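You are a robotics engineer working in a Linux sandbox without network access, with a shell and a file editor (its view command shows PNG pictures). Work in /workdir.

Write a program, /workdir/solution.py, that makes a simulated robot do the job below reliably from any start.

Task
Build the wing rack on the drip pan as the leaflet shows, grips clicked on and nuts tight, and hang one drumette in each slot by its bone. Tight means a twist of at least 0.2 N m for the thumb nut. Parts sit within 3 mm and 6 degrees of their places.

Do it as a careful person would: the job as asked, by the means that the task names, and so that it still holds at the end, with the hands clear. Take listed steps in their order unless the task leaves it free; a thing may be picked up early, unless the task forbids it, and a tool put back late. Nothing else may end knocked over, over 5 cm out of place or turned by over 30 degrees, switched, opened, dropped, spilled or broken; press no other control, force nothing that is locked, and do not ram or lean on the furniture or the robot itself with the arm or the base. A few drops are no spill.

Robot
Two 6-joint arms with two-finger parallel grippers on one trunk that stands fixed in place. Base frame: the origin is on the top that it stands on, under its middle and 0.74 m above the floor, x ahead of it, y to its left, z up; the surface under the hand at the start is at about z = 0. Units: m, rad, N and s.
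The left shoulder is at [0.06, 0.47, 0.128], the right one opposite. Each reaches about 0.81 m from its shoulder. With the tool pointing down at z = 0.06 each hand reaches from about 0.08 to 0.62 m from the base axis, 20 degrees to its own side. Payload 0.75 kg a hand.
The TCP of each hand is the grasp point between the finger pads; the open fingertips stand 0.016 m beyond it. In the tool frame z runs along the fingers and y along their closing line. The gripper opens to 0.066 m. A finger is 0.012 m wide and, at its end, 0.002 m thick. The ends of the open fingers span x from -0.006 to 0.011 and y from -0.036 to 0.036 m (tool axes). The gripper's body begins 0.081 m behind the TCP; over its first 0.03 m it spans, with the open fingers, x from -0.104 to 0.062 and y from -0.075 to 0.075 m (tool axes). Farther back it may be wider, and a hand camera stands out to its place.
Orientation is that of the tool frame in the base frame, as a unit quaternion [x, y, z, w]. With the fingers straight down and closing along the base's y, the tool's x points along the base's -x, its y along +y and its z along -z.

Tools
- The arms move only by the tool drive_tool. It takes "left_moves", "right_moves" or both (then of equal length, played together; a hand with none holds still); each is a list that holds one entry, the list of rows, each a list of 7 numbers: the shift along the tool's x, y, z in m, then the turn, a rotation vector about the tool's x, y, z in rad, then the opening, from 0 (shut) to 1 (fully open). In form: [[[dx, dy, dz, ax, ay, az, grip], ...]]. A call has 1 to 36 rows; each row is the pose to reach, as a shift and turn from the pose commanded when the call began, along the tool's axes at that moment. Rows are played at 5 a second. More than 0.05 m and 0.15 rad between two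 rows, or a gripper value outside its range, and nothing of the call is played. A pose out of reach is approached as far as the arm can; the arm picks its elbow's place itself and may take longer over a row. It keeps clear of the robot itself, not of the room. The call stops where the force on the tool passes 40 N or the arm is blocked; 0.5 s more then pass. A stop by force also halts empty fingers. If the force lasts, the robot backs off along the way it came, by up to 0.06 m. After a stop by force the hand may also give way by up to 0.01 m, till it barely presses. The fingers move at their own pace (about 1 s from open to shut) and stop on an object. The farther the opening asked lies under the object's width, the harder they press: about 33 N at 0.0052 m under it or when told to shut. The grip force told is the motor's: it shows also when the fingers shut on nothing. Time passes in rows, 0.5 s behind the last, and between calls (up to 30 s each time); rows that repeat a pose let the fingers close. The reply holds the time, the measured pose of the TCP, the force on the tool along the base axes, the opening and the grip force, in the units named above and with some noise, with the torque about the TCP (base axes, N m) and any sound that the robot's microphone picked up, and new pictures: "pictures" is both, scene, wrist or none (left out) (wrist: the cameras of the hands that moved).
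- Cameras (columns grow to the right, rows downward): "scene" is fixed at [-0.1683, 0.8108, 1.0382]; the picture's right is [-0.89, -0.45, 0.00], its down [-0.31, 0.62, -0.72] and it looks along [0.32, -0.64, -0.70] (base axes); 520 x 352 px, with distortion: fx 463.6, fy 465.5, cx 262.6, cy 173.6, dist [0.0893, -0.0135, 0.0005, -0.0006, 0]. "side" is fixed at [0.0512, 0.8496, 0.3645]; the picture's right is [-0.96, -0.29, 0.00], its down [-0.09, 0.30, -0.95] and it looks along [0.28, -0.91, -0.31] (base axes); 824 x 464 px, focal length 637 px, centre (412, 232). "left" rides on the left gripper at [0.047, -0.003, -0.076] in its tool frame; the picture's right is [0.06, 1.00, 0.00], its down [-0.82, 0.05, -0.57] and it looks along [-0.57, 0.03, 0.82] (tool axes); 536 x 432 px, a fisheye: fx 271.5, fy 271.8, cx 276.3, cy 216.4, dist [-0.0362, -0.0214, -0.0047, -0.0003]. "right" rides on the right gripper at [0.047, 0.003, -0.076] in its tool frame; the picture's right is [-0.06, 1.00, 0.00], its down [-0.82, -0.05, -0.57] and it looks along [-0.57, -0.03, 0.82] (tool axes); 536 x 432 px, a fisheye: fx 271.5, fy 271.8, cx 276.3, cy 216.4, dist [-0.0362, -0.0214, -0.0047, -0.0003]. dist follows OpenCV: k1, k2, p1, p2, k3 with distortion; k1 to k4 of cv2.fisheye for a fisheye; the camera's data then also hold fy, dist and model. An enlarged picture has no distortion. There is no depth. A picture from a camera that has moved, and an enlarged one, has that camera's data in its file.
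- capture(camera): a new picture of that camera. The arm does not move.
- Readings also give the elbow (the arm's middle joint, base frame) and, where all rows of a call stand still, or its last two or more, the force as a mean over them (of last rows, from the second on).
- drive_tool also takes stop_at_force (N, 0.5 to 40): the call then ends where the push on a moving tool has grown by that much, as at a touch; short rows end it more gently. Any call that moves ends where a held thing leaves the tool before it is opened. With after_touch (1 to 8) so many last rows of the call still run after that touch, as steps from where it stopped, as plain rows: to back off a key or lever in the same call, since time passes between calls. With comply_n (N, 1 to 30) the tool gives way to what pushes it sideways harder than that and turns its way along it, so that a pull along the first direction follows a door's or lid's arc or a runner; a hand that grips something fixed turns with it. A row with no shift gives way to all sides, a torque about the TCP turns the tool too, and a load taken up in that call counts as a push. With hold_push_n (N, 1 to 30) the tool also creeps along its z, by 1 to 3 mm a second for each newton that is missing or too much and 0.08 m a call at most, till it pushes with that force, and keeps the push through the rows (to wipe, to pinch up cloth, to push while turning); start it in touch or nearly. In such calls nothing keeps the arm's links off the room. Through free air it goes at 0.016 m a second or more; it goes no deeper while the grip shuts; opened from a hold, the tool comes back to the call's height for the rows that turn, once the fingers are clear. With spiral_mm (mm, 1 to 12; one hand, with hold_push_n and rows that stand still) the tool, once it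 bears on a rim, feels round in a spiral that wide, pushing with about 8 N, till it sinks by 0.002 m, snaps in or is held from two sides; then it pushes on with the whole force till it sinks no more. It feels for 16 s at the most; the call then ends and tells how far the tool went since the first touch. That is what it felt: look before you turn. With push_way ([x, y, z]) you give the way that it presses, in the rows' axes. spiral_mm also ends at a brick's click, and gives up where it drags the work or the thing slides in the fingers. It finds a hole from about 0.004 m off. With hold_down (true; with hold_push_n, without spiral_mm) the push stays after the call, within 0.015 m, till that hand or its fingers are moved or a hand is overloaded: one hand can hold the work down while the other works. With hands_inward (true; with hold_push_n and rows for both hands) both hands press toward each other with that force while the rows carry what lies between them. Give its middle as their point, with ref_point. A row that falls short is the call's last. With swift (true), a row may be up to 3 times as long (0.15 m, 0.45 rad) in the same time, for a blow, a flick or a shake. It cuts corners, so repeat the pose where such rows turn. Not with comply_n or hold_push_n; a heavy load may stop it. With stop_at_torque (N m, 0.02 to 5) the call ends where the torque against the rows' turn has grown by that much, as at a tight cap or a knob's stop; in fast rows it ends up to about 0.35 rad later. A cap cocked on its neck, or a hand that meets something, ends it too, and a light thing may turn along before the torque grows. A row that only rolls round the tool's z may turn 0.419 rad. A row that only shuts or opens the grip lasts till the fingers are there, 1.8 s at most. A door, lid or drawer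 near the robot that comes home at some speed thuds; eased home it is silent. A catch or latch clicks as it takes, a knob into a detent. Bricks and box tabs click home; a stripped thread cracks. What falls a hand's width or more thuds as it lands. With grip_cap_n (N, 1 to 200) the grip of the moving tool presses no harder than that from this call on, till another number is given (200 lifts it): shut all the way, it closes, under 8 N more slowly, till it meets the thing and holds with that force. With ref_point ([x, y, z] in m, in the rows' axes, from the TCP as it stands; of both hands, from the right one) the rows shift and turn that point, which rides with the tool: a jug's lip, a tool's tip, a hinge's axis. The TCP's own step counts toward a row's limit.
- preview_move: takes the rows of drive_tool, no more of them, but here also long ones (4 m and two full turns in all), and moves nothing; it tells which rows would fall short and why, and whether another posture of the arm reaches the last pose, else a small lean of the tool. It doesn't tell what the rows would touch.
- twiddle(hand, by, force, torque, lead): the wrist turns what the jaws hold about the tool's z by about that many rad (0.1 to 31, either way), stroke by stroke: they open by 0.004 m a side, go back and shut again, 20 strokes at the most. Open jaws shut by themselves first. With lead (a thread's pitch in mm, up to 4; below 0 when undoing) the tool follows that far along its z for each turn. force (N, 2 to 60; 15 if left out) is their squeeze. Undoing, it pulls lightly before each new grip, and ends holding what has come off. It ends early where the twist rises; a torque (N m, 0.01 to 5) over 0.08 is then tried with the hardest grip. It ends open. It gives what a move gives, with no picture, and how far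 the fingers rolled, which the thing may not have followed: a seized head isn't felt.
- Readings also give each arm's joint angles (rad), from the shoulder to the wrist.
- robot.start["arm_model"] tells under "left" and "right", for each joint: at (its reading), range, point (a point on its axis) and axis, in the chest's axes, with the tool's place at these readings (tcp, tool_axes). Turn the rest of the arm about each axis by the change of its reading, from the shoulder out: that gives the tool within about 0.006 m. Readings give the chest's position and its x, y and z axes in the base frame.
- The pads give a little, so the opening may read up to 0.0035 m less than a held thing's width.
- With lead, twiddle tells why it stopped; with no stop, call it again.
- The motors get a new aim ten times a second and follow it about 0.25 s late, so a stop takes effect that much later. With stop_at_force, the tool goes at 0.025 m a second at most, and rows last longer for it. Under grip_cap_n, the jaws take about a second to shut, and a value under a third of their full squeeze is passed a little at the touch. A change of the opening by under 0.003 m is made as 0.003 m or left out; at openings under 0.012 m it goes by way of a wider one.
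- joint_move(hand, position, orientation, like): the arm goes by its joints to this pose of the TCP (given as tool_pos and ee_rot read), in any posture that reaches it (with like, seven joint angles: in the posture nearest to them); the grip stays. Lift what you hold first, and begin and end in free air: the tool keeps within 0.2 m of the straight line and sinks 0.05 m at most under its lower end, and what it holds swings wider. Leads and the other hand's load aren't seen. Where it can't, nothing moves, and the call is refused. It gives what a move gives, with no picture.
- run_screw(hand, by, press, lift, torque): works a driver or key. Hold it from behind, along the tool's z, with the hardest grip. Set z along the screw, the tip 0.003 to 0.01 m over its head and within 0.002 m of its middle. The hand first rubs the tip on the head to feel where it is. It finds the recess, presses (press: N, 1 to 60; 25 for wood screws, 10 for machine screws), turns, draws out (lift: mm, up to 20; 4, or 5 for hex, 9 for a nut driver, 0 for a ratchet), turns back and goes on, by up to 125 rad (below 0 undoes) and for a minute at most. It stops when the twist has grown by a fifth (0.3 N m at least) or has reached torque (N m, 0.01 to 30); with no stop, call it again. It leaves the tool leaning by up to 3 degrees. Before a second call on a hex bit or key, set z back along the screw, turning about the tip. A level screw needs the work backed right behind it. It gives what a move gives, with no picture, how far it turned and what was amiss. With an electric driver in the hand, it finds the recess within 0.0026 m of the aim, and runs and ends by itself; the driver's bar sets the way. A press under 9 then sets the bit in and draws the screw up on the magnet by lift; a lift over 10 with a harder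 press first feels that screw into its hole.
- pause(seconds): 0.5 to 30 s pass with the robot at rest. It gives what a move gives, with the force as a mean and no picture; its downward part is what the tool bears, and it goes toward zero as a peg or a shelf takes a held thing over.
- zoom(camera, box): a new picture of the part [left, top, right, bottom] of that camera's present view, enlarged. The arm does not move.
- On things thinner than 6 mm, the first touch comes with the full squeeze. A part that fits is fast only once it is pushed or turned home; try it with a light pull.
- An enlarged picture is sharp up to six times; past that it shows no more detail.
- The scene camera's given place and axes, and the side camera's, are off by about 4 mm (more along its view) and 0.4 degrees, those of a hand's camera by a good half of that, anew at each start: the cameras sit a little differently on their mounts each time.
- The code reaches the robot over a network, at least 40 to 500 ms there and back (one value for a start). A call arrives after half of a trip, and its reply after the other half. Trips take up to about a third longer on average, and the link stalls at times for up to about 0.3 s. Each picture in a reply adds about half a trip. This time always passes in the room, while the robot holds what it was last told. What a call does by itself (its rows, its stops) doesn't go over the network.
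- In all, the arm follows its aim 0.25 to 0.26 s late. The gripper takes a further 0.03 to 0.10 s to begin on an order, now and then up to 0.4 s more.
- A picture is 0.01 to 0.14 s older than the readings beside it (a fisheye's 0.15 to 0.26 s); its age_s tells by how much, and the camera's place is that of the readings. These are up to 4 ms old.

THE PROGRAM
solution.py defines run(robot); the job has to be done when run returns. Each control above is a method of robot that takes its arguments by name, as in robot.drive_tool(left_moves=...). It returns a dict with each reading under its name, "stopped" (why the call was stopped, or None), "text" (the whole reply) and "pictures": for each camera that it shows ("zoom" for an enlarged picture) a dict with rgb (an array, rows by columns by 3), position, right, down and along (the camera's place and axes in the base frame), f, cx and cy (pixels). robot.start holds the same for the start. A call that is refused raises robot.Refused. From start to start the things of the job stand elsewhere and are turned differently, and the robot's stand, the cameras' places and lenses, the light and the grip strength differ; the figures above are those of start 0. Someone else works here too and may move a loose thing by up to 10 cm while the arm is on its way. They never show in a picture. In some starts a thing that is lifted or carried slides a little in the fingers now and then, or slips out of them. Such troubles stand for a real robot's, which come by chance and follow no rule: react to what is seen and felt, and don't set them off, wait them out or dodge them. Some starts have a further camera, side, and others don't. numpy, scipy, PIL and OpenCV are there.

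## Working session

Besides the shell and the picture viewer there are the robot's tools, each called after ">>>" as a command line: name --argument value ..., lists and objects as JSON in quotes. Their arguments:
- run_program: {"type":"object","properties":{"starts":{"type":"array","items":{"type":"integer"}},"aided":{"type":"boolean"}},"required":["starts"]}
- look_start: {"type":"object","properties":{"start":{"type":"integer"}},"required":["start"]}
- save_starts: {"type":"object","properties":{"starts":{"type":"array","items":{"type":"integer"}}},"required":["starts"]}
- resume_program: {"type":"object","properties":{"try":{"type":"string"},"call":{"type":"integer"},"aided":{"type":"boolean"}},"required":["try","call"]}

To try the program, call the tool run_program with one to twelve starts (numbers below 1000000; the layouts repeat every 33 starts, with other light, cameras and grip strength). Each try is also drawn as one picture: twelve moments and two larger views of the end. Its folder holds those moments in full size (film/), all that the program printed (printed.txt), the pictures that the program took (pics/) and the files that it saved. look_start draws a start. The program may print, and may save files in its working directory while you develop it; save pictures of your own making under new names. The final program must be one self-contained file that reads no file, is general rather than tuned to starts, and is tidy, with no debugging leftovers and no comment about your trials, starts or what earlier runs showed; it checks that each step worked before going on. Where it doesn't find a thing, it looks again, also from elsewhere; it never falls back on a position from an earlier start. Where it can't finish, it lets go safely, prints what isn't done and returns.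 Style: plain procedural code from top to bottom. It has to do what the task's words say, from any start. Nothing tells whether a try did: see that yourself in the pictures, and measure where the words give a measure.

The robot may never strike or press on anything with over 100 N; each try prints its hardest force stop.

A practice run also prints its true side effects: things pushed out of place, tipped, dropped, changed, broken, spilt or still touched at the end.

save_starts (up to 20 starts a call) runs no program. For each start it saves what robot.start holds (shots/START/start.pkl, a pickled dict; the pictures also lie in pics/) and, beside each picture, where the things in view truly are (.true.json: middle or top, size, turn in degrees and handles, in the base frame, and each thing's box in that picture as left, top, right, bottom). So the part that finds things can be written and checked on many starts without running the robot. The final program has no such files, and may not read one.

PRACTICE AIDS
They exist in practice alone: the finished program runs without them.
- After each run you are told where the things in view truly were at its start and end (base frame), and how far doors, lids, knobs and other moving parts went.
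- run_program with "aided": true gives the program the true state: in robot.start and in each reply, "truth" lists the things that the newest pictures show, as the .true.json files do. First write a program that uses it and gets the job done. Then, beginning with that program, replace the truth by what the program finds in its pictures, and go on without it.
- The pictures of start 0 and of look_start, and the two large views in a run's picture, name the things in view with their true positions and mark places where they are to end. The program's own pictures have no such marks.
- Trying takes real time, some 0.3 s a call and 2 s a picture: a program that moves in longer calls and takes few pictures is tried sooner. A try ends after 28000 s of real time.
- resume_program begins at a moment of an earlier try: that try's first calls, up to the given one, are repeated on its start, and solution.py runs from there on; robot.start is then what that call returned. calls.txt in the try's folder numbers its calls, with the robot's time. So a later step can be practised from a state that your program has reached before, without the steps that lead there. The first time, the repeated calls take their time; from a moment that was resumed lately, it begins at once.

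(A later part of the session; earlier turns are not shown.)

```bash
cd /workdir && cat src/30_vision.py src/40_motion.py
```

```text
# ---------------------------------------------------------------- fitting shapes to pictures

SHAKE = spread(0.3, 0.4, 0.08, 0.12)   # what the calibrated arm model misses from one pose to the next


def make_view(hand, picture):
    """A picture with what is needed to compare it with the beliefs."""
    arm = ARM[hand]
    joints = {h: read_joints(h) for h in HANDS}
    joints[hand] = solve_joints(hand, compose(camera_pose(picture), inverse(arm["given_mount"])), joints[hand])
    lens = {key: picture[key] for key in arm["lens"] if key in picture}
    image = cv2.GaussianBlur(picture["rgb"].astype(np.float32), (0, 0), 0.7)
    return dict(hand=hand, lens=lens, image=image, joints=joints, opening={h: opening(h) for h in HANDS})


def twists_of(pos, rot):
    """How small changes of a pose, given along the axes rot, move things in the base frame."""
    return np.block([[rot, skew(pos) @ rot], [np.zeros((3, 3)), rot]])


def locate(estimate, view, hand):
    """An estimate's pose when the view was taken, and a list of (estimate, twists) that move it."""
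    if not hand:
        return estimate["value"], [(estimate, twists_of(estimate["value"][0], np.eye(3)))]
    offsets = ARM[hand]["offsets"]
    pos, rot, axes, points = forward(hand, view["joints"][hand] + offsets["value"])
    moves = [(offsets, jacobian(axes, points, np.zeros(3)))]
    if hand == view["hand"] and "shake" in view:
        moves.append((view["shake"], twists_of(pos, np.eye(3))))
        pos, rot = nudged((pos, rot), view["shake"]["value"])
    pose = compose((pos, rot), estimate["value"])
    return pose, moves + [(estimate, twists_of(pose[0], rot))]


def eye(view):
    return locate(ARM[view["hand"]]["mount"], view, view["hand"])[0]


def project(view, points, camera=None):
    pos, rot = camera or eye(view)
    return to_pixels(view["lens"], (points - pos) @ rot)


def solids_of(thing, pose, shape):
    """A shape's solids in the base frame, as (thing, planes, middle, radius)."""
    found = []
    for planes, (middle, radius) in zip(shape["solids"], shape["balls"]):
        normals = planes[:, :3] @ pose[1].T
        found.append((thing, np.c_[normals, planes[:, 3] - normals @ pose[0]], pose[0] + pose[1] @ middle, radius))
    return found


def blockers(view):
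    """The convex solids that may hide something in this view."""
    placed = [(thing, locate(thing, view, thing["hand"])[0], thing["shape"]) for thing in THINGS if thing["value"] is not None]
    for hand in HANDS:
        pose = forward(hand, view["joints"][hand] + ARM[hand]["offsets"]["value"])[:2]
        placed.append((None, pose, fingers_shape(round(view["opening"][hand] / MM))))
        if hand != view["hand"]:
            placed.append((None, pose, HAND_BODY))
    return [solid for one in placed + [(None, *fixture) for fixture in FIXTURES] for solid in solids_of(*one)]


def hidden(points, camera, solids, owner=None):
    result = np.zeros(len(points), bool)
    if not solids:
        return result
    middles, radii = np.array([solid[2] for solid in solids]) - camera, np.array([solid[3] for solid in solids])
    near = (middles ** 2).sum(1) - (unit(points - camera) @ middles.T).clip(0) ** 2 < radii ** 2
    for k in np.flatnonzero(near.any(0)):
        (thing, planes), some = solids[k][:2], points[near[:, k]]
        outside = some @ planes[:, :3].T + planes[:, 3] + (0.5 * MM if owner and thing is owner else -0.7 * MM)
        rate = (camera - some) @ planes[:, :3].T
        at = -outside / np.where(np.abs(rate) < 1e-12, 1e-12, rate)
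        enter = np.where(rate < 0, at, 0).max(1).clip(0, None)
        leave = np.where(rate >= 0, at, 1).min(1).clip(None, 1)
        result[near[:, k]] |= enter < leave
    return result


def in_picture(view, pixels, margin=4):
    height, width = view["image"].shape[:2]
    inside = ((pixels > margin) & (pixels < [width - 1 - margin, height - 1 - margin])).all(-1)
    if view["lens"].get("model") == "fisheye":
        inside &= np.hypot(pixels[..., 0] - view["lens"]["cx"], pixels[..., 1] - view["lens"]["cy"]) < 255
    return inside


def expected_edges(view, thing, solids):
    """The edge points of a thing that should show: its own coordinates, pixels, normals and colour cues."""
    edges = thing["shape"]["edges"]
    pos, rot = locate(thing, view, thing["hand"])[0]
    camera = eye(view)
    sight = unit((camera[0] - pos) @ rot - edges[:, POINT])
    side, cap = (sight * edges[:, SIDE]).sum(1), (sight * edges[:, CAP]).sum(1)
    outline = side * cap < 0
    shows = np.where(edges[:, KIND] == SMOOTH, outline, np.maximum(side, cap) > 0.05)
    if view["lens"]["f"] < 400:
        shows &= edges[:, FINE] == 0
    edges, outline = edges[shows], outline[shows]
    outward = unit(np.cross(edges[:, ALONG], sight[shows])) * np.sign(cap[shows])[:, None]
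    own = edges[:, POINT] + edges[:, [RADIUS]] * outward
    points = own @ rot.T + pos
    pixels = project(view, points, camera)
    along = project(view, points + 1e-4 * edges[:, ALONG] @ rot.T, camera) - pixels
    normals = unit(along[:, ::-1] * [-1, 1])
    away = project(view, points + 1e-4 * outward @ rot.T, camera) - pixels
    normals *= np.sign((away * normals).sum(1))[:, None]
    keep = in_picture(view, pixels) & (np.abs((sight[shows] * edges[:, ALONG]).sum(1)) < 0.97)
    keep[keep] = ~hidden(points[keep], camera[0], solids, thing)
    cues = edges[:, CUE] * (outline | (edges[:, KIND] == MARKED))[:, None]
    return own[keep], pixels[keep], normals[keep], cues[keep]


def sample(image, pixels):
    pixels = pixels.astype(np.float32)
    return cv2.remap(image, pixels[..., 0], pixels[..., 1], cv2.INTER_LINEAR, borderMode=cv2.BORDER_REPLICATE)


def edge_peaks(view, pixels, normals, cues, span):
    """Strength and exact place of the edges found along each normal, within span pixels."""
    steps = np.arange(-span - 2, span + 3)
    line = pixels[:, None] + steps[None, :, None] * normals[:, None]
    along = (normals[:, ::-1] * [-1, 1])[:, None]
    profile = sum(sample(view["image"], line + k * along) for k in (-2.6, -1.3, 0, 1.3, 2.6)) / 5
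    window = np.ones((1, 9), np.uint8)
    level = cv2.dilate(profile, window) + cv2.erode(profile, window) + 24
    slope = (profile[:, 2:] - profile[:, :-2]) / level[:, 1:-1]
    score = np.where(cues.any(1)[:, None], (slope * cues[:, None]).sum(2), np.sqrt((slope ** 2).mean(2)))
    before, here, after = score[:, :-2], score[:, 1:-1], score[:, 2:]
    strength = np.where((here >= before) & (here > after) & (here > 0.012), here / (np.abs(here) + 0.04), 0)
    return strength, steps[2:-2] + np.clip(0.5 * (before - after) / (before - 2 * here + after - 1e-9), -0.5, 0.5)


def best_shift(slopes, strength, centre, weight):
    """Annealed random search for the step, in standard deviations, that lays most points on edges."""
    count, size = strength.shape
    _, gains, ways = np.linalg.svd(slopes / np.sqrt(count), full_matrices=False)
    used = max(1, min(10, int((gains > 0.4).sum())))
    gains, ways = gains[:used], ways[:used]
    moves, centre = (ways @ slopes.T).astype(np.float32), ways @ centre
    tries = centre + RANDOM.standard_normal((2400, used))
    tries[0] = 0
    width = max(1.0, norm(gains) / 3)
    for width in list(np.geomspace(width, 0.9, int(np.log(width / 0.9) * 4) + 3)) + [0.9]:
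        table = np.zeros(strength.shape, np.float32)
        for k in range(-int(2.5 * width), int(2.5 * width) + 1):
            table = np.maximum(table, np.roll(strength, k, 1) * np.float32(np.exp(-0.5 * (k / width) ** 2)))
        table[:, [0, -1]] = 0
        at = np.clip((tries.astype(np.float32) @ moves + size / 2).astype(np.int32), 0, size - 1)
        score = table.ravel()[at + np.arange(count) * size] @ weight - 0.5 * ((tries - centre) ** 2).sum(1)
        best = tries[np.argsort(-score)[:70]]
        scatter = RANDOM.standard_normal((70 * 13, used)) / np.sqrt(4 + used * (gains / width) ** 2)
        tries = np.vstack([best, np.repeat(best, 13, 0) + scatter * RANDOM.uniform(0.3, 1.5, (70 * 13, 1))])
    return best[0] @ ways


def compare(views, things, solids, columns):
    """For each view and thing: the expected edges, and how far each moves with every estimated number."""
    found = []
    for view, blocking in zip(views, solids):
        camera, camera_moves = locate(ARM[view["hand"]]["mount"], view, view["hand"])
        for number, thing in enumerate(things):
            own, pixels, normals, cues = expected_edges(view, thing, blocking)
            if not len(own):
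                continue
            (pos, rot), moves = locate(thing, view, thing["hand"])
            points = own @ rot.T + pos
            rate = np.stack([((project(view, points + 1e-5 * axis, camera) - pixels) * normals).sum(1) * 1e5
                             for axis in np.eye(3)], 1)
            twists = np.zeros((6, len(BELIEF["cov"])))
            for sign, movers in ((1, moves), (-1, camera_moves)):
                for estimate, twist in movers:
                    twists[:, estimate["index"]] += sign * twist
            slopes = np.c_[rate, np.cross(points, rate)] @ twists[:, columns]
            found.append(dict(view=view, number=number, pixels=pixels, normals=normals, cues=cues, slopes=slopes))
    return found


def fit(views, things, need=None):
    """Fit things to views. Returns each one's share of edges found; the beliefs change only if all have their need."""
    kept = len(BELIEF["estimates"]), len(BELIEF["cov"])
    shakes = {}
    for view in views:
        key = view["hand"], tuple(view["joints"][view["hand"]].round(3))
        view["shake"] = shakes[key] = shakes.get(key) or new_estimate(SHAKE, value=np.zeros(6))
    hands = sorted({view["hand"] for view in views} | {thing["hand"] for thing in things if thing["hand"]})
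    active = list(things) + list(shakes.values()) + [ARM[hand][part] for hand in hands for part in ("offsets", "mount")]
    columns = np.concatenate([estimate["index"] for estimate in active])
    before = [estimate["value"] for estimate in active]
    root = np.linalg.cholesky(BELIEF["cov"][np.ix_(columns, columns)])
    shift, information = np.zeros(len(columns)), np.eye(len(columns))
    shares, counts = np.zeros(len(things)), np.zeros(len(things))
    for width in (None, None, 2.0, 1.3, 1.0):
        if width != 1.3:
            solids = [blockers(view) for view in views]
        found = compare(views, things, solids, columns)
        if not found:
            break
        slopes = np.vstack([item["slopes"] for item in found]) @ root
        number = np.concatenate([np.full(len(item["pixels"]), item["number"]) for item in found])
        reach = np.percentile(np.linalg.norm(slopes, axis=1), 80)
        span = 5 if width else int(np.clip(3 * reach, 6, 70))
        peaks = [edge_peaks(item["view"], item["pixels"], item["normals"], item["cues"], span) for item in found]
        strength, place = (np.vstack(part) for part in zip(*peaks))
        counts = np.bincount(number, minlength=len(things))
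        if width is None:
            weight = np.minimum(0.4, 50 / counts[number]).astype(np.float32)
            shift = shift + best_shift(slopes, strength, -shift, weight)
        else:
            step, rows = np.zeros(len(columns)), np.arange(len(slopes))
            for _ in range(3):
                near = strength * np.exp(-0.5 * ((place - (slopes @ step)[:, None]) / width) ** 2)
                pick = near.argmax(1)
                weight = near[rows, pick] * np.minimum(2.0, 150 / counts[number])
                information = np.eye(len(columns)) + slopes.T @ (slopes * weight[:, None])
                step = np.linalg.solve(information, slopes.T @ (weight * place[rows, pick]) - shift)
            shift = shift + step
            shares = np.bincount(number, near[rows, pick], len(things)) / np.maximum(counts, 25)
        steps = np.split(root @ shift, np.cumsum([len(estimate["index"]) for estimate in active]))
        for estimate, value, step in zip(active, before, steps):
            estimate["value"] = nudged(value, step)
    for estimate, value in zip(active, before):
        estimate["value"] = value
    if need is not None and (shares >= need).all():
        gain = np.linalg.solve(root, BELIEF["cov"][columns]).T
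        for estimate in BELIEF["estimates"]:
            if estimate["value"] is not None:
                estimate["value"] = nudged(estimate["value"], gain[estimate["index"]] @ shift)
        BELIEF["cov"] = BELIEF["cov"] - gain @ (np.eye(len(columns)) - np.linalg.inv(information)) @ gain.T
    for view in views:
        del view["shake"]
    del BELIEF["estimates"][kept[0]:]
    BELIEF["cov"] = BELIEF["cov"][:kept[1], :kept[1]].copy()
    return shares
# ---------------------------------------------------------------- moving an arm
# Poses are true poses. Each is turned into the command that makes the soft, sticky joints stop there.

STIFFNESS = np.array([43.0, 265, 227, 10, 37, 10.4])           # N m per rad
SAG = np.array([0, 3.0, 3.0, 15, 12, 0]) * 1e-3                # rad per N m of the arm's own weight
PLAY = np.array([3.2, 10.5, 6.5, 1.2, 1.2, 5.0]) * 1e-3         # rad lost to friction
FULL_OPENING = 0.066


class Trouble(Exception):
    """A step did not work; it may be tried again."""


class Lost(Trouble):
    def __init__(self, thing):
        super().__init__(f"a {thing['name']} is not where it was")
        self.thing = thing


def call(control, **arguments):
    reply = getattr(LINK["robot"], control)(**arguments)
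    if "left_tool_pos" in reply:
        LINK["reading"] = reply
    LINK["heard"] = LINK.get("heard", "") + str(reply.get("heard") or "")
    return reply


def held_by(hand):
    return next((thing for thing in THINGS if thing["hand"] == hand), None)


def aim_of(hand):
    """The true pose that the hand was last sent to."""
    return forward(hand, ARM[hand]["joints"] + ARM[hand]["offsets"]["value"])[:2]


def raised(pose, height):
    return pose[0] + height * UP, pose[1]


def command_for(hand, push=None):
    """The pose to command for the wanted joint angles, pushing with this force."""
    arm = ARM[hand]
    push = arm["push"] if push is None else push
    pos, rot, axes, points = forward(hand, arm["joints"] + arm["offsets"]["value"])
    wrist = pos - WRIST_TO_TCP * rot[:, 2]
    weights = ((1, 7.8, 0.3 * points[1] + 0.7 * points[2]), (2, 7.2, 0.37 * points[2] + 0.63 * wrist),
               (4, 7.0, wrist + 0.09 * rot[:, 2]))
    torque = sum(weight * jacobian(axes, points, at)[2] * (np.arange(6) <= last) for last, weight, at in weights)
    extra = SAG * torque + PLAY * arm["way"] + arm["bias"] + push @ jacobian(axes, points, pos)[:3] / STIFFNESS
    return forward(hand, arm["joints"] + extra)[:2]


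def take_stock(hand):
    """After a call that ended on its own: go on from where the hand is."""
    arm = ARM[hand]
    arm.update(joints=read_joints(hand), command=read_pose(hand), way=np.zeros(6), bias=np.zeros(6),
               push=np.zeros(3), in_step=False)


def get_in_step(hand):
    """Give the command anew in the base frame, since rows only tell changes. The hand must be free."""
    if not ARM[hand]["in_step"]:
        pos, rot = command_for(hand)
        call("joint_move", hand=hand, position=pos.tolist(), orientation=Rotation.from_matrix(rot).as_quat().tolist())
        ARM[hand].update(command=(pos, rot), in_step=True)


def play(hand, commands, **options):
    arm, rows, last = ARM[hand], [], ARM[hand]["command"]
    for pos, rot in commands:
        shift, twist = pos - last[0], turn_vector(rot @ last[1].T)
        count = int(max(norm(shift) / 0.049, norm(twist) / 0.148)) + 1
        rows += [nudged(last, np.r_[shift, twist] * (k + 1) / count) for k in range(count)]
        last = pos, rot
    for first in range(0, len(rows), 36):
        steps = [compose(inverse(arm["command"]), pose) for pose in rows[first:first + 36]]
        moves = [[*shift.tolist(), *turn_vector(twist).tolist(), arm["grip"]] for shift, twist in steps]
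        reply = call("drive_tool", **{hand + "_moves": [moves]}, **options)
        arm["command"] = rows[first:first + 36][-1]
        if reply["stopped"]:
            take_stock(hand)
            raise Trouble(f"the {hand} hand was stopped: {reply['stopped']}")
    return reply


def follow(hand, poses, rest=0, **options):
    arm, commands = ARM[hand], []
    for pose in poses:
        joints = solve_joints(hand, pose, arm["joints"] + arm["offsets"]["value"]) - arm["offsets"]["value"]
        arm["way"] = np.clip(arm["way"] + (joints - arm["joints"]) / 0.002, -1, 1)
        arm["joints"] = joints
        commands.append(command_for(hand))
    return play(hand, commands + commands[-1:] * rest, **options)


def between(hand, start, end, step, ease=False):
    """Poses on the straight way, turning the way round that the wrist can."""
    (yaw, lean), (end_yaw, end_lean) = yaw_and_lean(start[1]), yaw_and_lean(end[1])
    swing = wrap((end_yaw - roll_of(hand, end)) - (yaw - roll_of(hand, start)))
    change = roll_of(hand, end) - roll_of(hand, start) + swing
    angle = np.hypot(change, norm(end_lean - lean))
    count = int(max(norm(end[0] - start[0]) / step, angle / min(0.14, 8 * step))) + 1
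    shares = list(np.arange(1, count + 1) / count)
    if ease:
        shares[-1:] = 1 - np.array([0.45, 0.15, 0]) / count
    return [within_reach(hand, (start[0] + share * (end[0] - start[0]),
                                turn(lean + share * (end_lean - lean)) @ pointing_down(yaw + share * change)))
            for share in shares]


def move(hand, pose, step=0.012, rest=0):
    return follow(hand, between(hand, aim_of(hand), pose, step, ease=step > 0.005), rest)


def settle(hand, tolerance=1.2 * MM, height=3 * MM, tip=None, roll=0.009):
    """Correct until the tip (a point in the tool frame) is this near its aim.

    The heavy joints stick, so the last millimetres sideways are made up with the wrist.
    """
    arm, tip = ARM[hand], np.zeros(3) if tip is None else tip
    for attempt in range(8):
        joints = read_joints(hand)
        pos, rot, axes, points = forward(hand, joints + arm["offsets"]["value"])
        rates, error = jacobian(axes, points, pos + rot @ tip)[:3], arm["joints"] - joints
        miss = rates @ error
        stretch = jacobian(axes, points, pos - WRIST_TO_TCP * rot[:, 2])[:2, 1:3] @ error[1:3]
        heavy = abs(miss[2]) > height or norm(stretch) > 3 * MM
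        step = error * [abs(error[0]) > 0.004, heavy, heavy, 0, 0, abs(error[5]) > roll]
        if abs(miss[2]) < height and norm(miss[:2]) < tolerance and (attempt > 2 or not step.any()):
            break
        arm["way"] = np.where(np.abs(step) > 0.002, np.sign(step), arm["way"])
        step *= 0.8
        step[3:5] = np.linalg.lstsq(rates[:2, 3:5], (miss - rates @ step)[:2], rcond=0.05)[0]
        step[3:5] *= 0.6 + 0.4 * ramp(norm(step[3:5]), 0.005, 0.015)
        arm["bias"] = np.clip(arm["bias"] + step, -0.025, 0.025)
        play(hand, [command_for(hand)] * 2)
    return miss


def press(hand, force):
    """Build up a downward push from where the hand is aimed, or take it back."""
    start, end = ARM[hand]["push"], -force * UP
    ARM[hand]["push"], rows = end, int(norm(end - start) / 4) + 1
    if norm(end - start):
        play(hand, [command_for(hand, start + min(row / rows, 1) * (end - start)) for row in range(1, rows + 2)])


def set_grip(hand, width, **options):
    ARM[hand]["grip"] = float(np.clip(width / FULL_OPENING, 0, 1))
    return play(hand, [ARM[hand]["command"]], **options)


def roll(hand, angle, width, step=0.41, **options):
    """Set the opening, then roll the tool about its own axis. Tells whether it came all the way."""
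    arm = ARM[hand]
    arm["grip"] = width / FULL_OPENING
    rows = [[0, 0, 0, 0, 0, float(part), arm["grip"]] for part in np.linspace(0, angle, int(abs(angle) / step) + 2)]
    stopped = call("drive_tool", **{hand + "_moves": [rows]}, **options)["stopped"]
    arm.update(joints=arm["joints"] + [0, 0, 0, 0, 0, angle], command=turned_by(arm["command"], angle))
    if stopped:
        take_stock(hand)
    return not stopped


# ---------------------------------------------------------------- keeping clear

def gap_to(points, shape):
    return min((points @ planes[:, :3].T + planes[:, 3]).max(1).min() for planes in shape["solids"])


def surroundings(hand, ignore=(), alone=False):
    """What this hand may run into, as (pose, shape)."""
    found = [(pose_of(thing), thing["shape"]) for thing in THINGS
             if thing["value"] is not None and thing["hand"] != hand and not any(thing is one for one in ignore)]
    return found + FIXTURES + [(tool_pose(other(hand)), shape) for shape in (HAND_BODY, fingers_shape(66)) if not alone]


def least_gap(parts, things, enough=0.03):
    """The least gap between two lists of (pose, shape)."""
    least = enough
    for (pos, rot), shape in parts:
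        points = shape["bulk"] @ rot.T + pos
        low, high = points.min(0) - least, points.max(0) + least
        for (at, axes), solid in things:
            if norm(np.clip(at, low, high) - at) < solid["size"]:
                near = solid["bulk"] @ axes.T + at
                if (near.min(0) < high).all() and (near.max(0) > low).all():
                    least = min(least, gap_to((near - pos) @ rot, shape), gap_to((points - at) @ axes, solid))
    return least


def clearance(pose, width, things, load=None, enough=0.03):
    """The least gap between the hand at this pose, with its load (pose in the hand, shape), and the things."""
    parts = [(pose, HAND_BODY)] + ([] if width is None else [(pose, fingers_shape(round(width / MM)))])
    return least_gap(parts + ([(compose(pose, load[0]), load[1])] if load else []), things, enough)


def can_reach(hand, pose, spare=0.0):
    return spare_reach(hand, pose) >= spare and abs(roll_of(hand, pose)) < 160 * DEG


def travel(hand, goal, rest=2):
    """Go to a pose in free air, as high over the things as need be."""
    arm, thing = ARM[hand], held_by(hand)
    start, goal, things = aim_of(hand), within_reach(hand, goal), surroundings(hand)
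    load, width = thing and (thing["value"], thing["shape"]), opening(hand)
    hang = -((thing["shape"]["bulk"] @ thing["value"][1].T + thing["value"][0]) @ start[1].T)[:, 2].min() if thing else 0.02
    lowest = max(hang, 0.02) + (0.11 if norm(flat(goal[0] - start[0])) > 0.08 else 0)
    step, routes = 0.025 if thing else 0.04, []
    ends = [clearance(pose, width, things, load) for pose in (start, goal)]
    for height in lowest + np.arange(0, 0.25, 0.03):
        over = [within_reach(hand, raised(pose, max(0, height - pose[0][2]))) for pose in (start, goal)]
        stops = [start] + [pose for pose, end in zip(over, (start, goal)) if pose[0][2] > end[0][2] + MM] + [goal]
        legs = list(zip(stops, stops[1:]))
        short = max(min(0.025, *(gap + 0.25 * norm(pose[0] - end[0]) for gap, end in zip(ends, (start, goal))))
                    - clearance(pose, width, things, load) for a, b in legs for pose in between(hand, a, b, 0.03))
        routes.append((short, height, legs))
        if short < 4 * MM:
            break
    legs = min(routes, key=lambda route: route[0] + 0.02 * route[1])[2]
    arm["bias"] = np.zeros(6)
    follow(hand, [pose for a, b in legs for pose in between(hand, a, b, step, ease=True)], rest)
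    get_in_step(hand)


def park(hand):
    """Rest the hand beside its own shoulder, out of the other's way."""
    place = np.array([0.3, 0.45 * side_of(hand), 0.27])
    if norm(aim_of(hand)[0] - place) > 0.05:
        travel(hand, (place, pointing_down(0)), rest=0)


# ---------------------------------------------------------------- taking pictures

def viewpoint(hand, point, yaw, distance, pitch, off):
    """The tool pose whose camera sees the point so far off the fingers' direction."""
    rot = pointing_down(yaw, pitch)
    camera = point - distance * rot @ [-np.sin(off), 0, np.cos(off)]
    return camera - rot @ ARM[hand]["mount"]["value"][0], rot


def wide_view(hand):
    return make_view(hand, call("capture", camera=hand)["pictures"][hand])


def close_view(hand, points, margin=12):
    """An enlarged picture of these points, or the whole one if they spread too far."""
    arm = ARM[hand]
    pos, rot = compose(tool_pose(hand), arm["mount"]["value"])
    pixels = to_pixels(arm["lens"], (np.array(points) - pos) @ rot)
    middle, half = (pixels.max(0) + pixels.min(0)) / 2, np.maximum(np.ptp(pixels, axis=0) / 2 + margin, 36)
    corners = np.clip([middle - half, middle + half], 0, arm["size"])
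    if half.max() > 150 or np.ptp(corners, axis=0).min() < 30:
        return wide_view(hand)
    return make_view(hand, call("zoom", camera=hand, box=corners.astype(int).ravel().tolist())["pictures"]["zoom"])
```

```bash
cd /workdir && cat src/45_setup.py src/50_find.py
```

```text
def set_up(robot):
    start = robot.start
    LINK.update(robot=robot, reading=start)
    BELIEF.update(cov=np.zeros((0, 0)), estimates=[])
    THINGS.clear()
    chest, level = np.array(start["chest position"]), np.eye(3)
    for hand in HANDS:
        given, picture = start["arm_model"][hand], start["pictures"][hand]
        model = dict(at=np.array(given["at"])[JOINTS], axis=unit(np.array(given["axis"])[JOINTS]),
                     point=np.array(given["point"])[JOINTS] + chest, tcp=np.array(given["tcp"]) + chest,
                     rot=orthonormal(np.array(given["tool_axes"]).T), range=np.array(given["range"])[JOINTS].T)
        mount = compose(inverse(read_pose(hand)), camera_pose(picture))
        ARM[hand] = dict(model=model, given_mount=mount, grip=1.0, table=[], size=picture["rgb"].shape[1::-1],
                         lens={key: picture[key] for key in ("f", "fy", "cx", "cy", "dist", "model")},
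                         offsets=new_estimate([0.02, 0.015, 0.02, 0.035, 0.04, 0.035], value=np.zeros(6)),
                         mount=new_estimate(spread(2.5, 2.5, 0.3, 0.3), value=mount))
        take_stock(hand)
    for name, count in dict(pan=1, leaflet=1, grip=2, cup=1, post=2, plate=1, nut=2, drumette=12).items():
        for _ in range(count):
            new_thing(name, SHAPES[name])
    pole = plain_shape(lathe([(50, 0), (50, 45), (24, 110)], 12), lathe([(24, 0), (24, 700)], 12))
    base = plain_shape(lathe([(110, 0), (110, 20), (65, 80), (65, 170)], 12))
    FIXTURES[:] = [((np.zeros(3), level), pole)] + [((flat(shoulder(hand)), level), base) for hand in HANDS]
# ---------------------------------------------------------------- finding things

CELL = 2.5 * MM
TABLE = np.stack(np.meshgrid(np.arange(-0.1, 0.72, CELL), np.arange(-0.7, 0.7, CELL), 0.0, indexing="ij"), -1)[:, :, 0]


def free_of_hands(view):
    """Which pixels show the table and its things, rather than the robot, the leaflet or the lens's rim."""
    if "free" not in view:
        height, width = view["image"].shape[:2]
        pixels = np.stack(np.meshgrid(np.arange(2, width, 4), np.arange(2, height, 4)), -1)
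        pos, rot = eye(view)
        rays = to_rays(view["lens"], pixels.reshape(-1, 2)) @ rot.T
        ends = pos + rays * ((pos[2] - 0.01) / np.maximum(-rays[:, [2]], 0.1))
        solids = [solid for solid in blockers(view) if solid[0] is None or solid[0]["name"] == "leaflet"]
        free = ~hidden(ends, pos, solids).reshape(pixels.shape[:2]) & in_picture(view, pixels)
        view["free"] = cv2.resize(cv2.erode(free.astype(np.float32), np.ones((3, 3))), (width, height))
    return view["free"]


def colours(view):
    """Lightness, redness and blueness of every pixel, as logarithms."""
    logs = np.log(view["image"] + 8)
    return np.dstack([logs[..., 1], logs[..., 0] - logs[..., 1], logs[..., 2] - logs[..., 1]])


def learn_table_colour(view):
    usable = colours(view)[(free_of_hands(view) > 0.5) & (view["image"].max(2) < 250)]
    ARM[view["hand"]]["table"].append(np.median(usable[usable[:, 0] > np.percentile(usable[:, 0], 65)], axis=0))


def tint_of(name, view):
    """How much each pixel looks like this kind, by its colour relative to the bare table."""
    relative = colours(view) - np.median(ARM[view["hand"]]["table"], axis=0)
    return TINTS[name](*np.moveaxis(relative, 2, 0)).astype(np.float32)


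TINTS = dict(
    pan=lambda light, red, blue: ramp(light, -0.2, -0.5) * ramp(blue - red, -0.05, 0.1),
    grip=lambda light, red, blue: ramp(red, 0.45, 0.7) * ramp(red + blue, 0.25, 0.5),
    nut=lambda light, red, blue: ramp(light, -0.7, -1.1) * ramp(red - blue, 0.45, 0.25),
    drumette=lambda light, red, blue: ramp(red, 0.2, 0.35) * ramp(red + blue, -0.25, -0.1) * ramp(red + blue, 0.5, 0.3))
BLOTS = dict(pan=(10, 154, 84, 24), grip=(14, 32, 9, 8), nut=(14, 11, 11, 8), drumette=(27, 14, 14, 12))


def sight_weights(view, height):
    """How well the view shows each cell of the table's grid at this height, and at which pixel."""
    points, camera = TABLE + height * UP, eye(view)
    pixels = project(view, points, camera)
    way = camera[0] - points
    distance = np.linalg.norm(way, axis=2)
    weight = (way[..., 2] / distance).clip(0) ** 4 / np.maximum(distance / 0.3, 0.7)
    return (weight * (sample(free_of_hands(view), pixels) > 0.5) * in_picture(view, pixels)).astype(np.float32), pixels


def peaks(score, yaws, count, apart):
    """The best cells of a score map, as (score, position, yaw)."""
    score, found = score.copy(), []
    for _ in range(count):
        at = np.unravel_index(score.argmax(), score.shape)
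        found.append((score[at], TABLE[at], yaws[at]))
        score[np.linalg.norm(TABLE - TABLE[at], axis=2) < apart] = -1
    return found


def blot_scores(name, views, yaws):
    """For each cell, how well a blot of this thing's colour and size fits there, and at which yaw."""
    height, length, width, border = np.array(BLOTS[name]) * MM
    total, weights = 0, 0.03
    for view in views:
        weight, pixels = sight_weights(view, height)
        total, weights = total + weight * (2 * sample(tint_of(name, view), pixels) - 1), weights + weight
    half = int((np.hypot(length, width) + border) / CELL) + 1
    grid, scores = np.stack(np.mgrid[-half:half + 1, -half:half + 1], -1) * CELL, []
    for yaw in yaws:
        outside = (np.abs(grid @ spin(yaw)[:2, :2]) - (length, width)).max(2)
        core, rim = outside < 0, (outside > CELL) & (outside < CELL + border)
        pattern = 0.6 * core / core.sum() - 0.4 * rim / rim.sum()
        scores.append(cv2.filter2D(total / weights, -1, pattern.astype(np.float32), borderType=cv2.BORDER_CONSTANT))
    return np.max(scores, 0), np.array(yaws)[np.argmax(scores, 0)]


def slopes_of(view):
    if "slopes" not in view:
        logs = cv2.GaussianBlur(np.log(view["image"] + 12), (0, 0), 0.8)
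        view["slopes"] = [cv2.Sobel(logs, -1, dx, 1 - dx, scale=1 / 8) for dx in (1, 0)]
    return view["slopes"]


def outline_scores(name, views, yaws, height, allowed):
    """For each allowed cell, how well this thing's edges show if it stands there, and at which yaw."""
    shape, block = SHAPES[name], 14
    sights = [sight_weights(view, height + 0.02)[0] for view in views]
    best, best_yaw = np.full(allowed.shape, -1.0), np.zeros(allowed.shape)
    for i, j in np.unique(np.argwhere(allowed) // block, axis=0) * block:
        cells = np.s_[i:i + block, j:j + block]
        places = TABLE[cells].reshape(-1, 3) + height * UP
        ranking = np.argsort([-sight[cells].mean() for sight in sights])
        for yaw in yaws:
            probe = dict(shape=shape, value=(places.mean(0), spin(yaw)), hand=None)
            total, count = 0, 20
            for view in (views[k] for k in ranking[:4]):
                own, _, normals, cues = expected_edges(view, probe, solids_of(probe, probe["value"], shape))
                if len(own):
                    pick = np.linspace(0, len(own) - 1, min(len(own), 70)).astype(int)
                    pixels = project(view, places[:, None] + own[pick] @ spin(yaw).T)
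                    seen = sample(free_of_hands(view), pixels) * in_picture(view, pixels)
                    (dx, dy), (nx, ny) = (sample(slope, pixels) for slope in slopes_of(view)), normals[pick].T[..., None]
                    across, along = dx * nx + dy * ny, np.abs(dx * ny - dy * nx).mean(2)
                    across = np.where(cues[pick].any(1), (across * cues[pick]).sum(2), np.abs(across).mean(2)).clip(0)
                    total, count = total + (seen * (across - along) / (across + along + 0.03)).sum(1), count + seen.sum(1)
            score = (total / count + np.zeros(len(places))).reshape(best[cells].shape)
            best_yaw[cells] = np.where(score > best[cells], yaw, best_yaw[cells])
            best[cells] = np.maximum(score, best[cells])
    return np.where(allowed, best, -1), best_yaw


def area(x, y):
    return (TABLE[..., 0] > x[0]) & (TABLE[..., 0] < x[1]) & (TABLE[..., 1] > y[0]) & (TABLE[..., 1] < y[1])


def named(name):
    return [thing for thing in THINGS if thing["name"] == name]


# half sizes of the patch round each kind in which no other thing's middle can stand
FOOTPRINTS = dict(pan=(160, 92), grip=(36, 14), cup=(26, 26), post=(20, 20), plate=(150, 52), nut=(18, 18),
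                  drumette=(26, 26), leaflet=(112, 220))
# per kind: the height it stands at, how unsure that, its lean and yaw are, its yaws, its least score and share of edges
STANDING = dict(pan=(0, 0.2, 0.1, 4, range(-40, 41, 4), 0.5, 0.3), leaflet=(0, 1, 0.3, 0.5, [0], 0.25, 0.4),
                grip=(5, 4, 4, 6, range(0, 180, 10), 0.55, 0.33), cup=(0, 0.5, 0.2, 0, [0], 0.25, 0.33),
                post=(8, 1, 0.7, 5, [0], 0.15, 0.36), plate=(20, 1.5, 0.3, 2, range(-12, 13, 4), 0.25, 0.4),
                nut=(5, 4, 3, 0, [0], 0.4, 0.4), drumette=(5, 1.5, 1.5, 10, [0], 0.2, 0.3))


def unclaimed(thing):
    """The cells where this thing may stand, given where the others are."""
    free = area((-0.07, 0.69), (-0.68, 0.68))
    for (pos, _), shape in FIXTURES[:3]:
        free &= np.linalg.norm(TABLE - pos, axis=2) > shape["bulk"][:, 0].max() + 0.008
    for one in THINGS:
        if one is not thing and one["value"] is not None and not one["hand"] and one["name"] in FOOTPRINTS:
            if one["name"] != "pan" or thing["name"] in ("cup", "nut"):
                middle = spot_on(one, 0.1 if one["name"] == "leaflet" else 0)
                free &= (np.abs((TABLE - middle) @ spin(heading(one)))[..., :2] > np.array(FOOTPRINTS[one["name"]]) * MM).any(2)
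    return free


def best_views(views, point, count):
    def worth(view):
        camera = eye(view)
        pixels = project(view, point + 0.025 * np.array([[1, 0, 0], [-1, 0, 0], [0, 1, 0], [0, -1, 0], [0, 0, 1]]), camera)
        seen = sample(free_of_hands(view), pixels[None])[0] * in_picture(view, pixels)
        return seen.mean() ** 2 * unit(camera[0] - point)[2] / norm(camera[0] - point)
    return [view for view in sorted(views, key=worth, reverse=True)[:count] if worth(view) > 0]


def spot(things, views, region):
    """Find things of one kind in these views. Returns those that were not found."""
    name, missing = things[0]["name"], list(things)
    height, z, lean, turned, yaws, least_score, least_share = STANDING[name]
    for thing in things:
        thing.update(value=None, hand=None, shape=SHAPES[name])
    allowed, yaws = region & unclaimed(things[0]), np.array(yaws) * DEG
    if name in BLOTS:
        score, best_yaws = blot_scores(name, views, yaws)
    else:
        score, best_yaws = outline_scores(name, views, yaws, height * MM, allowed)

    def share_at(pos, yaw, need=None):
        set_thing(missing[0], (pos + height * MM * UP, spin(yaw)), spread(25 if name == "pan" else 5, z, turned, lean))
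        share = fit(best_views(views, pos + 0.02 * UP, 3), missing[:1], need)[0]
        if need is None or share < need:
            missing[0]["value"] = None
        return share

    guesses = [guess for guess in peaks(np.where(allowed, score, -1), best_yaws, len(things) + 3, 0.026) if guess[0] > least_score]
    if name not in BLOTS:
        guesses.sort(key=lambda guess: -guess[0] - share_at(*guess[1:]))
    for _, pos, yaw in guesses:
        if missing and unclaimed(missing[0])[tuple(((pos - TABLE[0, 0])[:2] / CELL).round().astype(int))]:
            if share_at(pos, yaw, least_share) >= least_share:
                missing.pop(0)
    return missing


def looks_right(view, thing):
    """Whether a thing's colour shows where it is believed to be."""
    if thing["name"] not in ("grip", "nut", "drumette"):
        return True
    height, length, width, _ = np.array(BLOTS[thing["name"]]) * MM
    points = np.array([spot_on(thing, x * length, y * width, height) for x in (-0.7, -0.35, 0.35, 0.7) for y in (-0.5, 0, 0.5)])
    pixels, solids = project(view, points), [solid for solid in blockers(view) if solid[0] is not thing]
    seen = in_picture(view, pixels) & ~hidden(points, eye(view)[0], solids)
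    return seen.sum() < 3 or sample(tint_of(thing["name"], view), pixels[None])[0, seen].mean() > 0.4


def look_from(hand, point, yaw, distance=0.3, pitch=0.0, off=10 * DEG):
    """A picture of this point, from farther away if the hand would come near something."""
    things = surroundings(hand)
    for extra in np.arange(0, 0.2, 0.02):
        pose = within_reach(hand, viewpoint(hand, np.array(point, float), yaw, distance + extra, pitch, off))
        if clearance(pose, FULL_OPENING, things, enough=0.05) > 0.04:
            break
    travel(hand, pose)
    return wide_view(hand)


def calibrate(hand):
    """Learn this arm's joint offsets from views of the pan from several sides. Returns the views."""
    pan, toward, views, good = named("pan")[0], -90 * DEG * side_of(hand), [], 0
    for yaw, pitch, distance, along, across in CALIBRATION_VIEWS * 2:
        centre = np.array([0.33, 0, 0]) if pan["value"] is None else pan["value"][0]
        views.append(look_from(hand, centre + [along, across * side_of(hand), 0], yaw * toward, distance, pitch * DEG))
        learn_table_colour(views[-1])
        if pan["value"] is not None and fit(views[-1:], [pan], 0.3)[0] >= 0.3 or not spot([pan], views[-1:], area((0.1, 0.6), (-0.3, 0.3))):
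            good += 1
        if good == len(CALIBRATION_VIEWS):
            return views
    raise Trouble("the pan is not to be seen")


CALIBRATION_VIEWS = [(0.5, 0, 0.33, -0.03, 0.03), (0.9, 15, 0.26, -0.04, 0.03), (1.7, 0, 0.24, 0.0, 0.05),
                     (1.2, 25, 0.2, 0.08, 0.02), (0.0, 15, 0.24, 0.0, 0.05), (-0.6, -10, 0.24, -0.08, 0.05),
                     (0.6, -15, 0.2, -0.1, 0.04), (0.2, 20, 0.27, 0.03, 0.03)]
SURVEY_VIEWS = [(0.47, 0.24, 0, 15), (0.33, 0.25, 0, 0), (0.18, 0.22, 0, 0), (0.03, 0.2, 0, 0), (0.3, 0.38, -90, 0), (0.42, 0.42, 0, 0)]


def survey():
    """Calibrate both arms and find what is to be seen from above."""
    views, pan = [], named("pan")[0]
    for hand in HANDS:
        park(hand)
    for hand in ("right", "left"):
        views += calibrate(hand)
        for x, y, yaw, pitch in SURVEY_VIEWS:
            views.append(look_from(hand, (x, y * side_of(hand), 0), yaw * side_of(hand) * DEG, 0.32, pitch * DEG))
            fit(views[-1:], [pan], 0.35)
        park(hand)
    x, y, _ = pan["value"][0]
    everywhere = area((-1, 1), (-1, 1))
    for name, region in (("leaflet", area((x + 0.14, x + 0.34), (y - 0.12, y + 0.12))), ("grip", everywhere), ("drumette", everywhere),
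                         ("plate", area((0.15, 0.5), (y + 0.12, y + 0.32))), ("post", area((0.15, 0.62), (y - 0.33, y - 0.1))),
                         ("nut", everywhere), ("cup", everywhere)):
        for view in views:
            view.pop("free", None)
        note(name, "missing", len(spot(named(name), views, region)), [(t["value"][0] * 1000, round(heading(t) / DEG)) for t in named(name) if t["value"] is not None])
    for thing in THINGS:
        if thing["value"] is None and thing["name"] not in ("leaflet", "drumette"):
            find_again(thing)
    near, far = sorted((post["value"][0] for post in named("post")), key=lambda pos: pos[0])
    FIXTURES.append((((near + far) / 2, spin(bearing(far - near))), SHAPES["board"]))
    FIXTURES.append((named("plate")[0]["value"], SHAPES["rest"]))


def around(point, radius):
    return np.linalg.norm(TABLE - flat(point), axis=2) < radius


def find_again(thing):
    """Search for a thing round the place where it was last, then all over the table."""
    if thing["value"] is not None:
        centre = flat(pose_of(thing)[0])
        hand = min(HANDS, key=lambda hand: norm(centre - shoulder(hand)) + (held_by(hand) is not None))
        thing["value"] = thing["hand"] = None
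        park(other(hand))
        views, yaw = [], bearing(centre - shoulder(hand))
        for ahead, swing in ((0.03, 0), (-0.06, 0), (0, 1.3), (0, -1.3)):
            views.append(look_from(hand, centre + spin(yaw) @ [ahead, 0, 0], yaw + swing, 0.28, 10 * DEG))
            if len(views) > 1 and not spot([thing], views, around(centre, 0.14)):
                return
    if spot([thing], look_all_over(), around(np.zeros(3), 1)):
        raise Trouble(f"a {thing['name']} is not to be seen")


def look_all_over():
    views = []
    for hand in HANDS:
        park(other(hand))
        for x, y, yaw, pitch in SURVEY_VIEWS + [(0.38, 0.03, -60, 15), (0.15, 0.03, -60, 0)]:
            target = np.array([x, y * side_of(hand), 0]) + RANDOM.uniform(-0.03, 0.03, 3) * [1, 1, 0]
            views.append(look_from(hand, target, yaw * side_of(hand) * DEG, 0.32, pitch * DEG))
    return views
```

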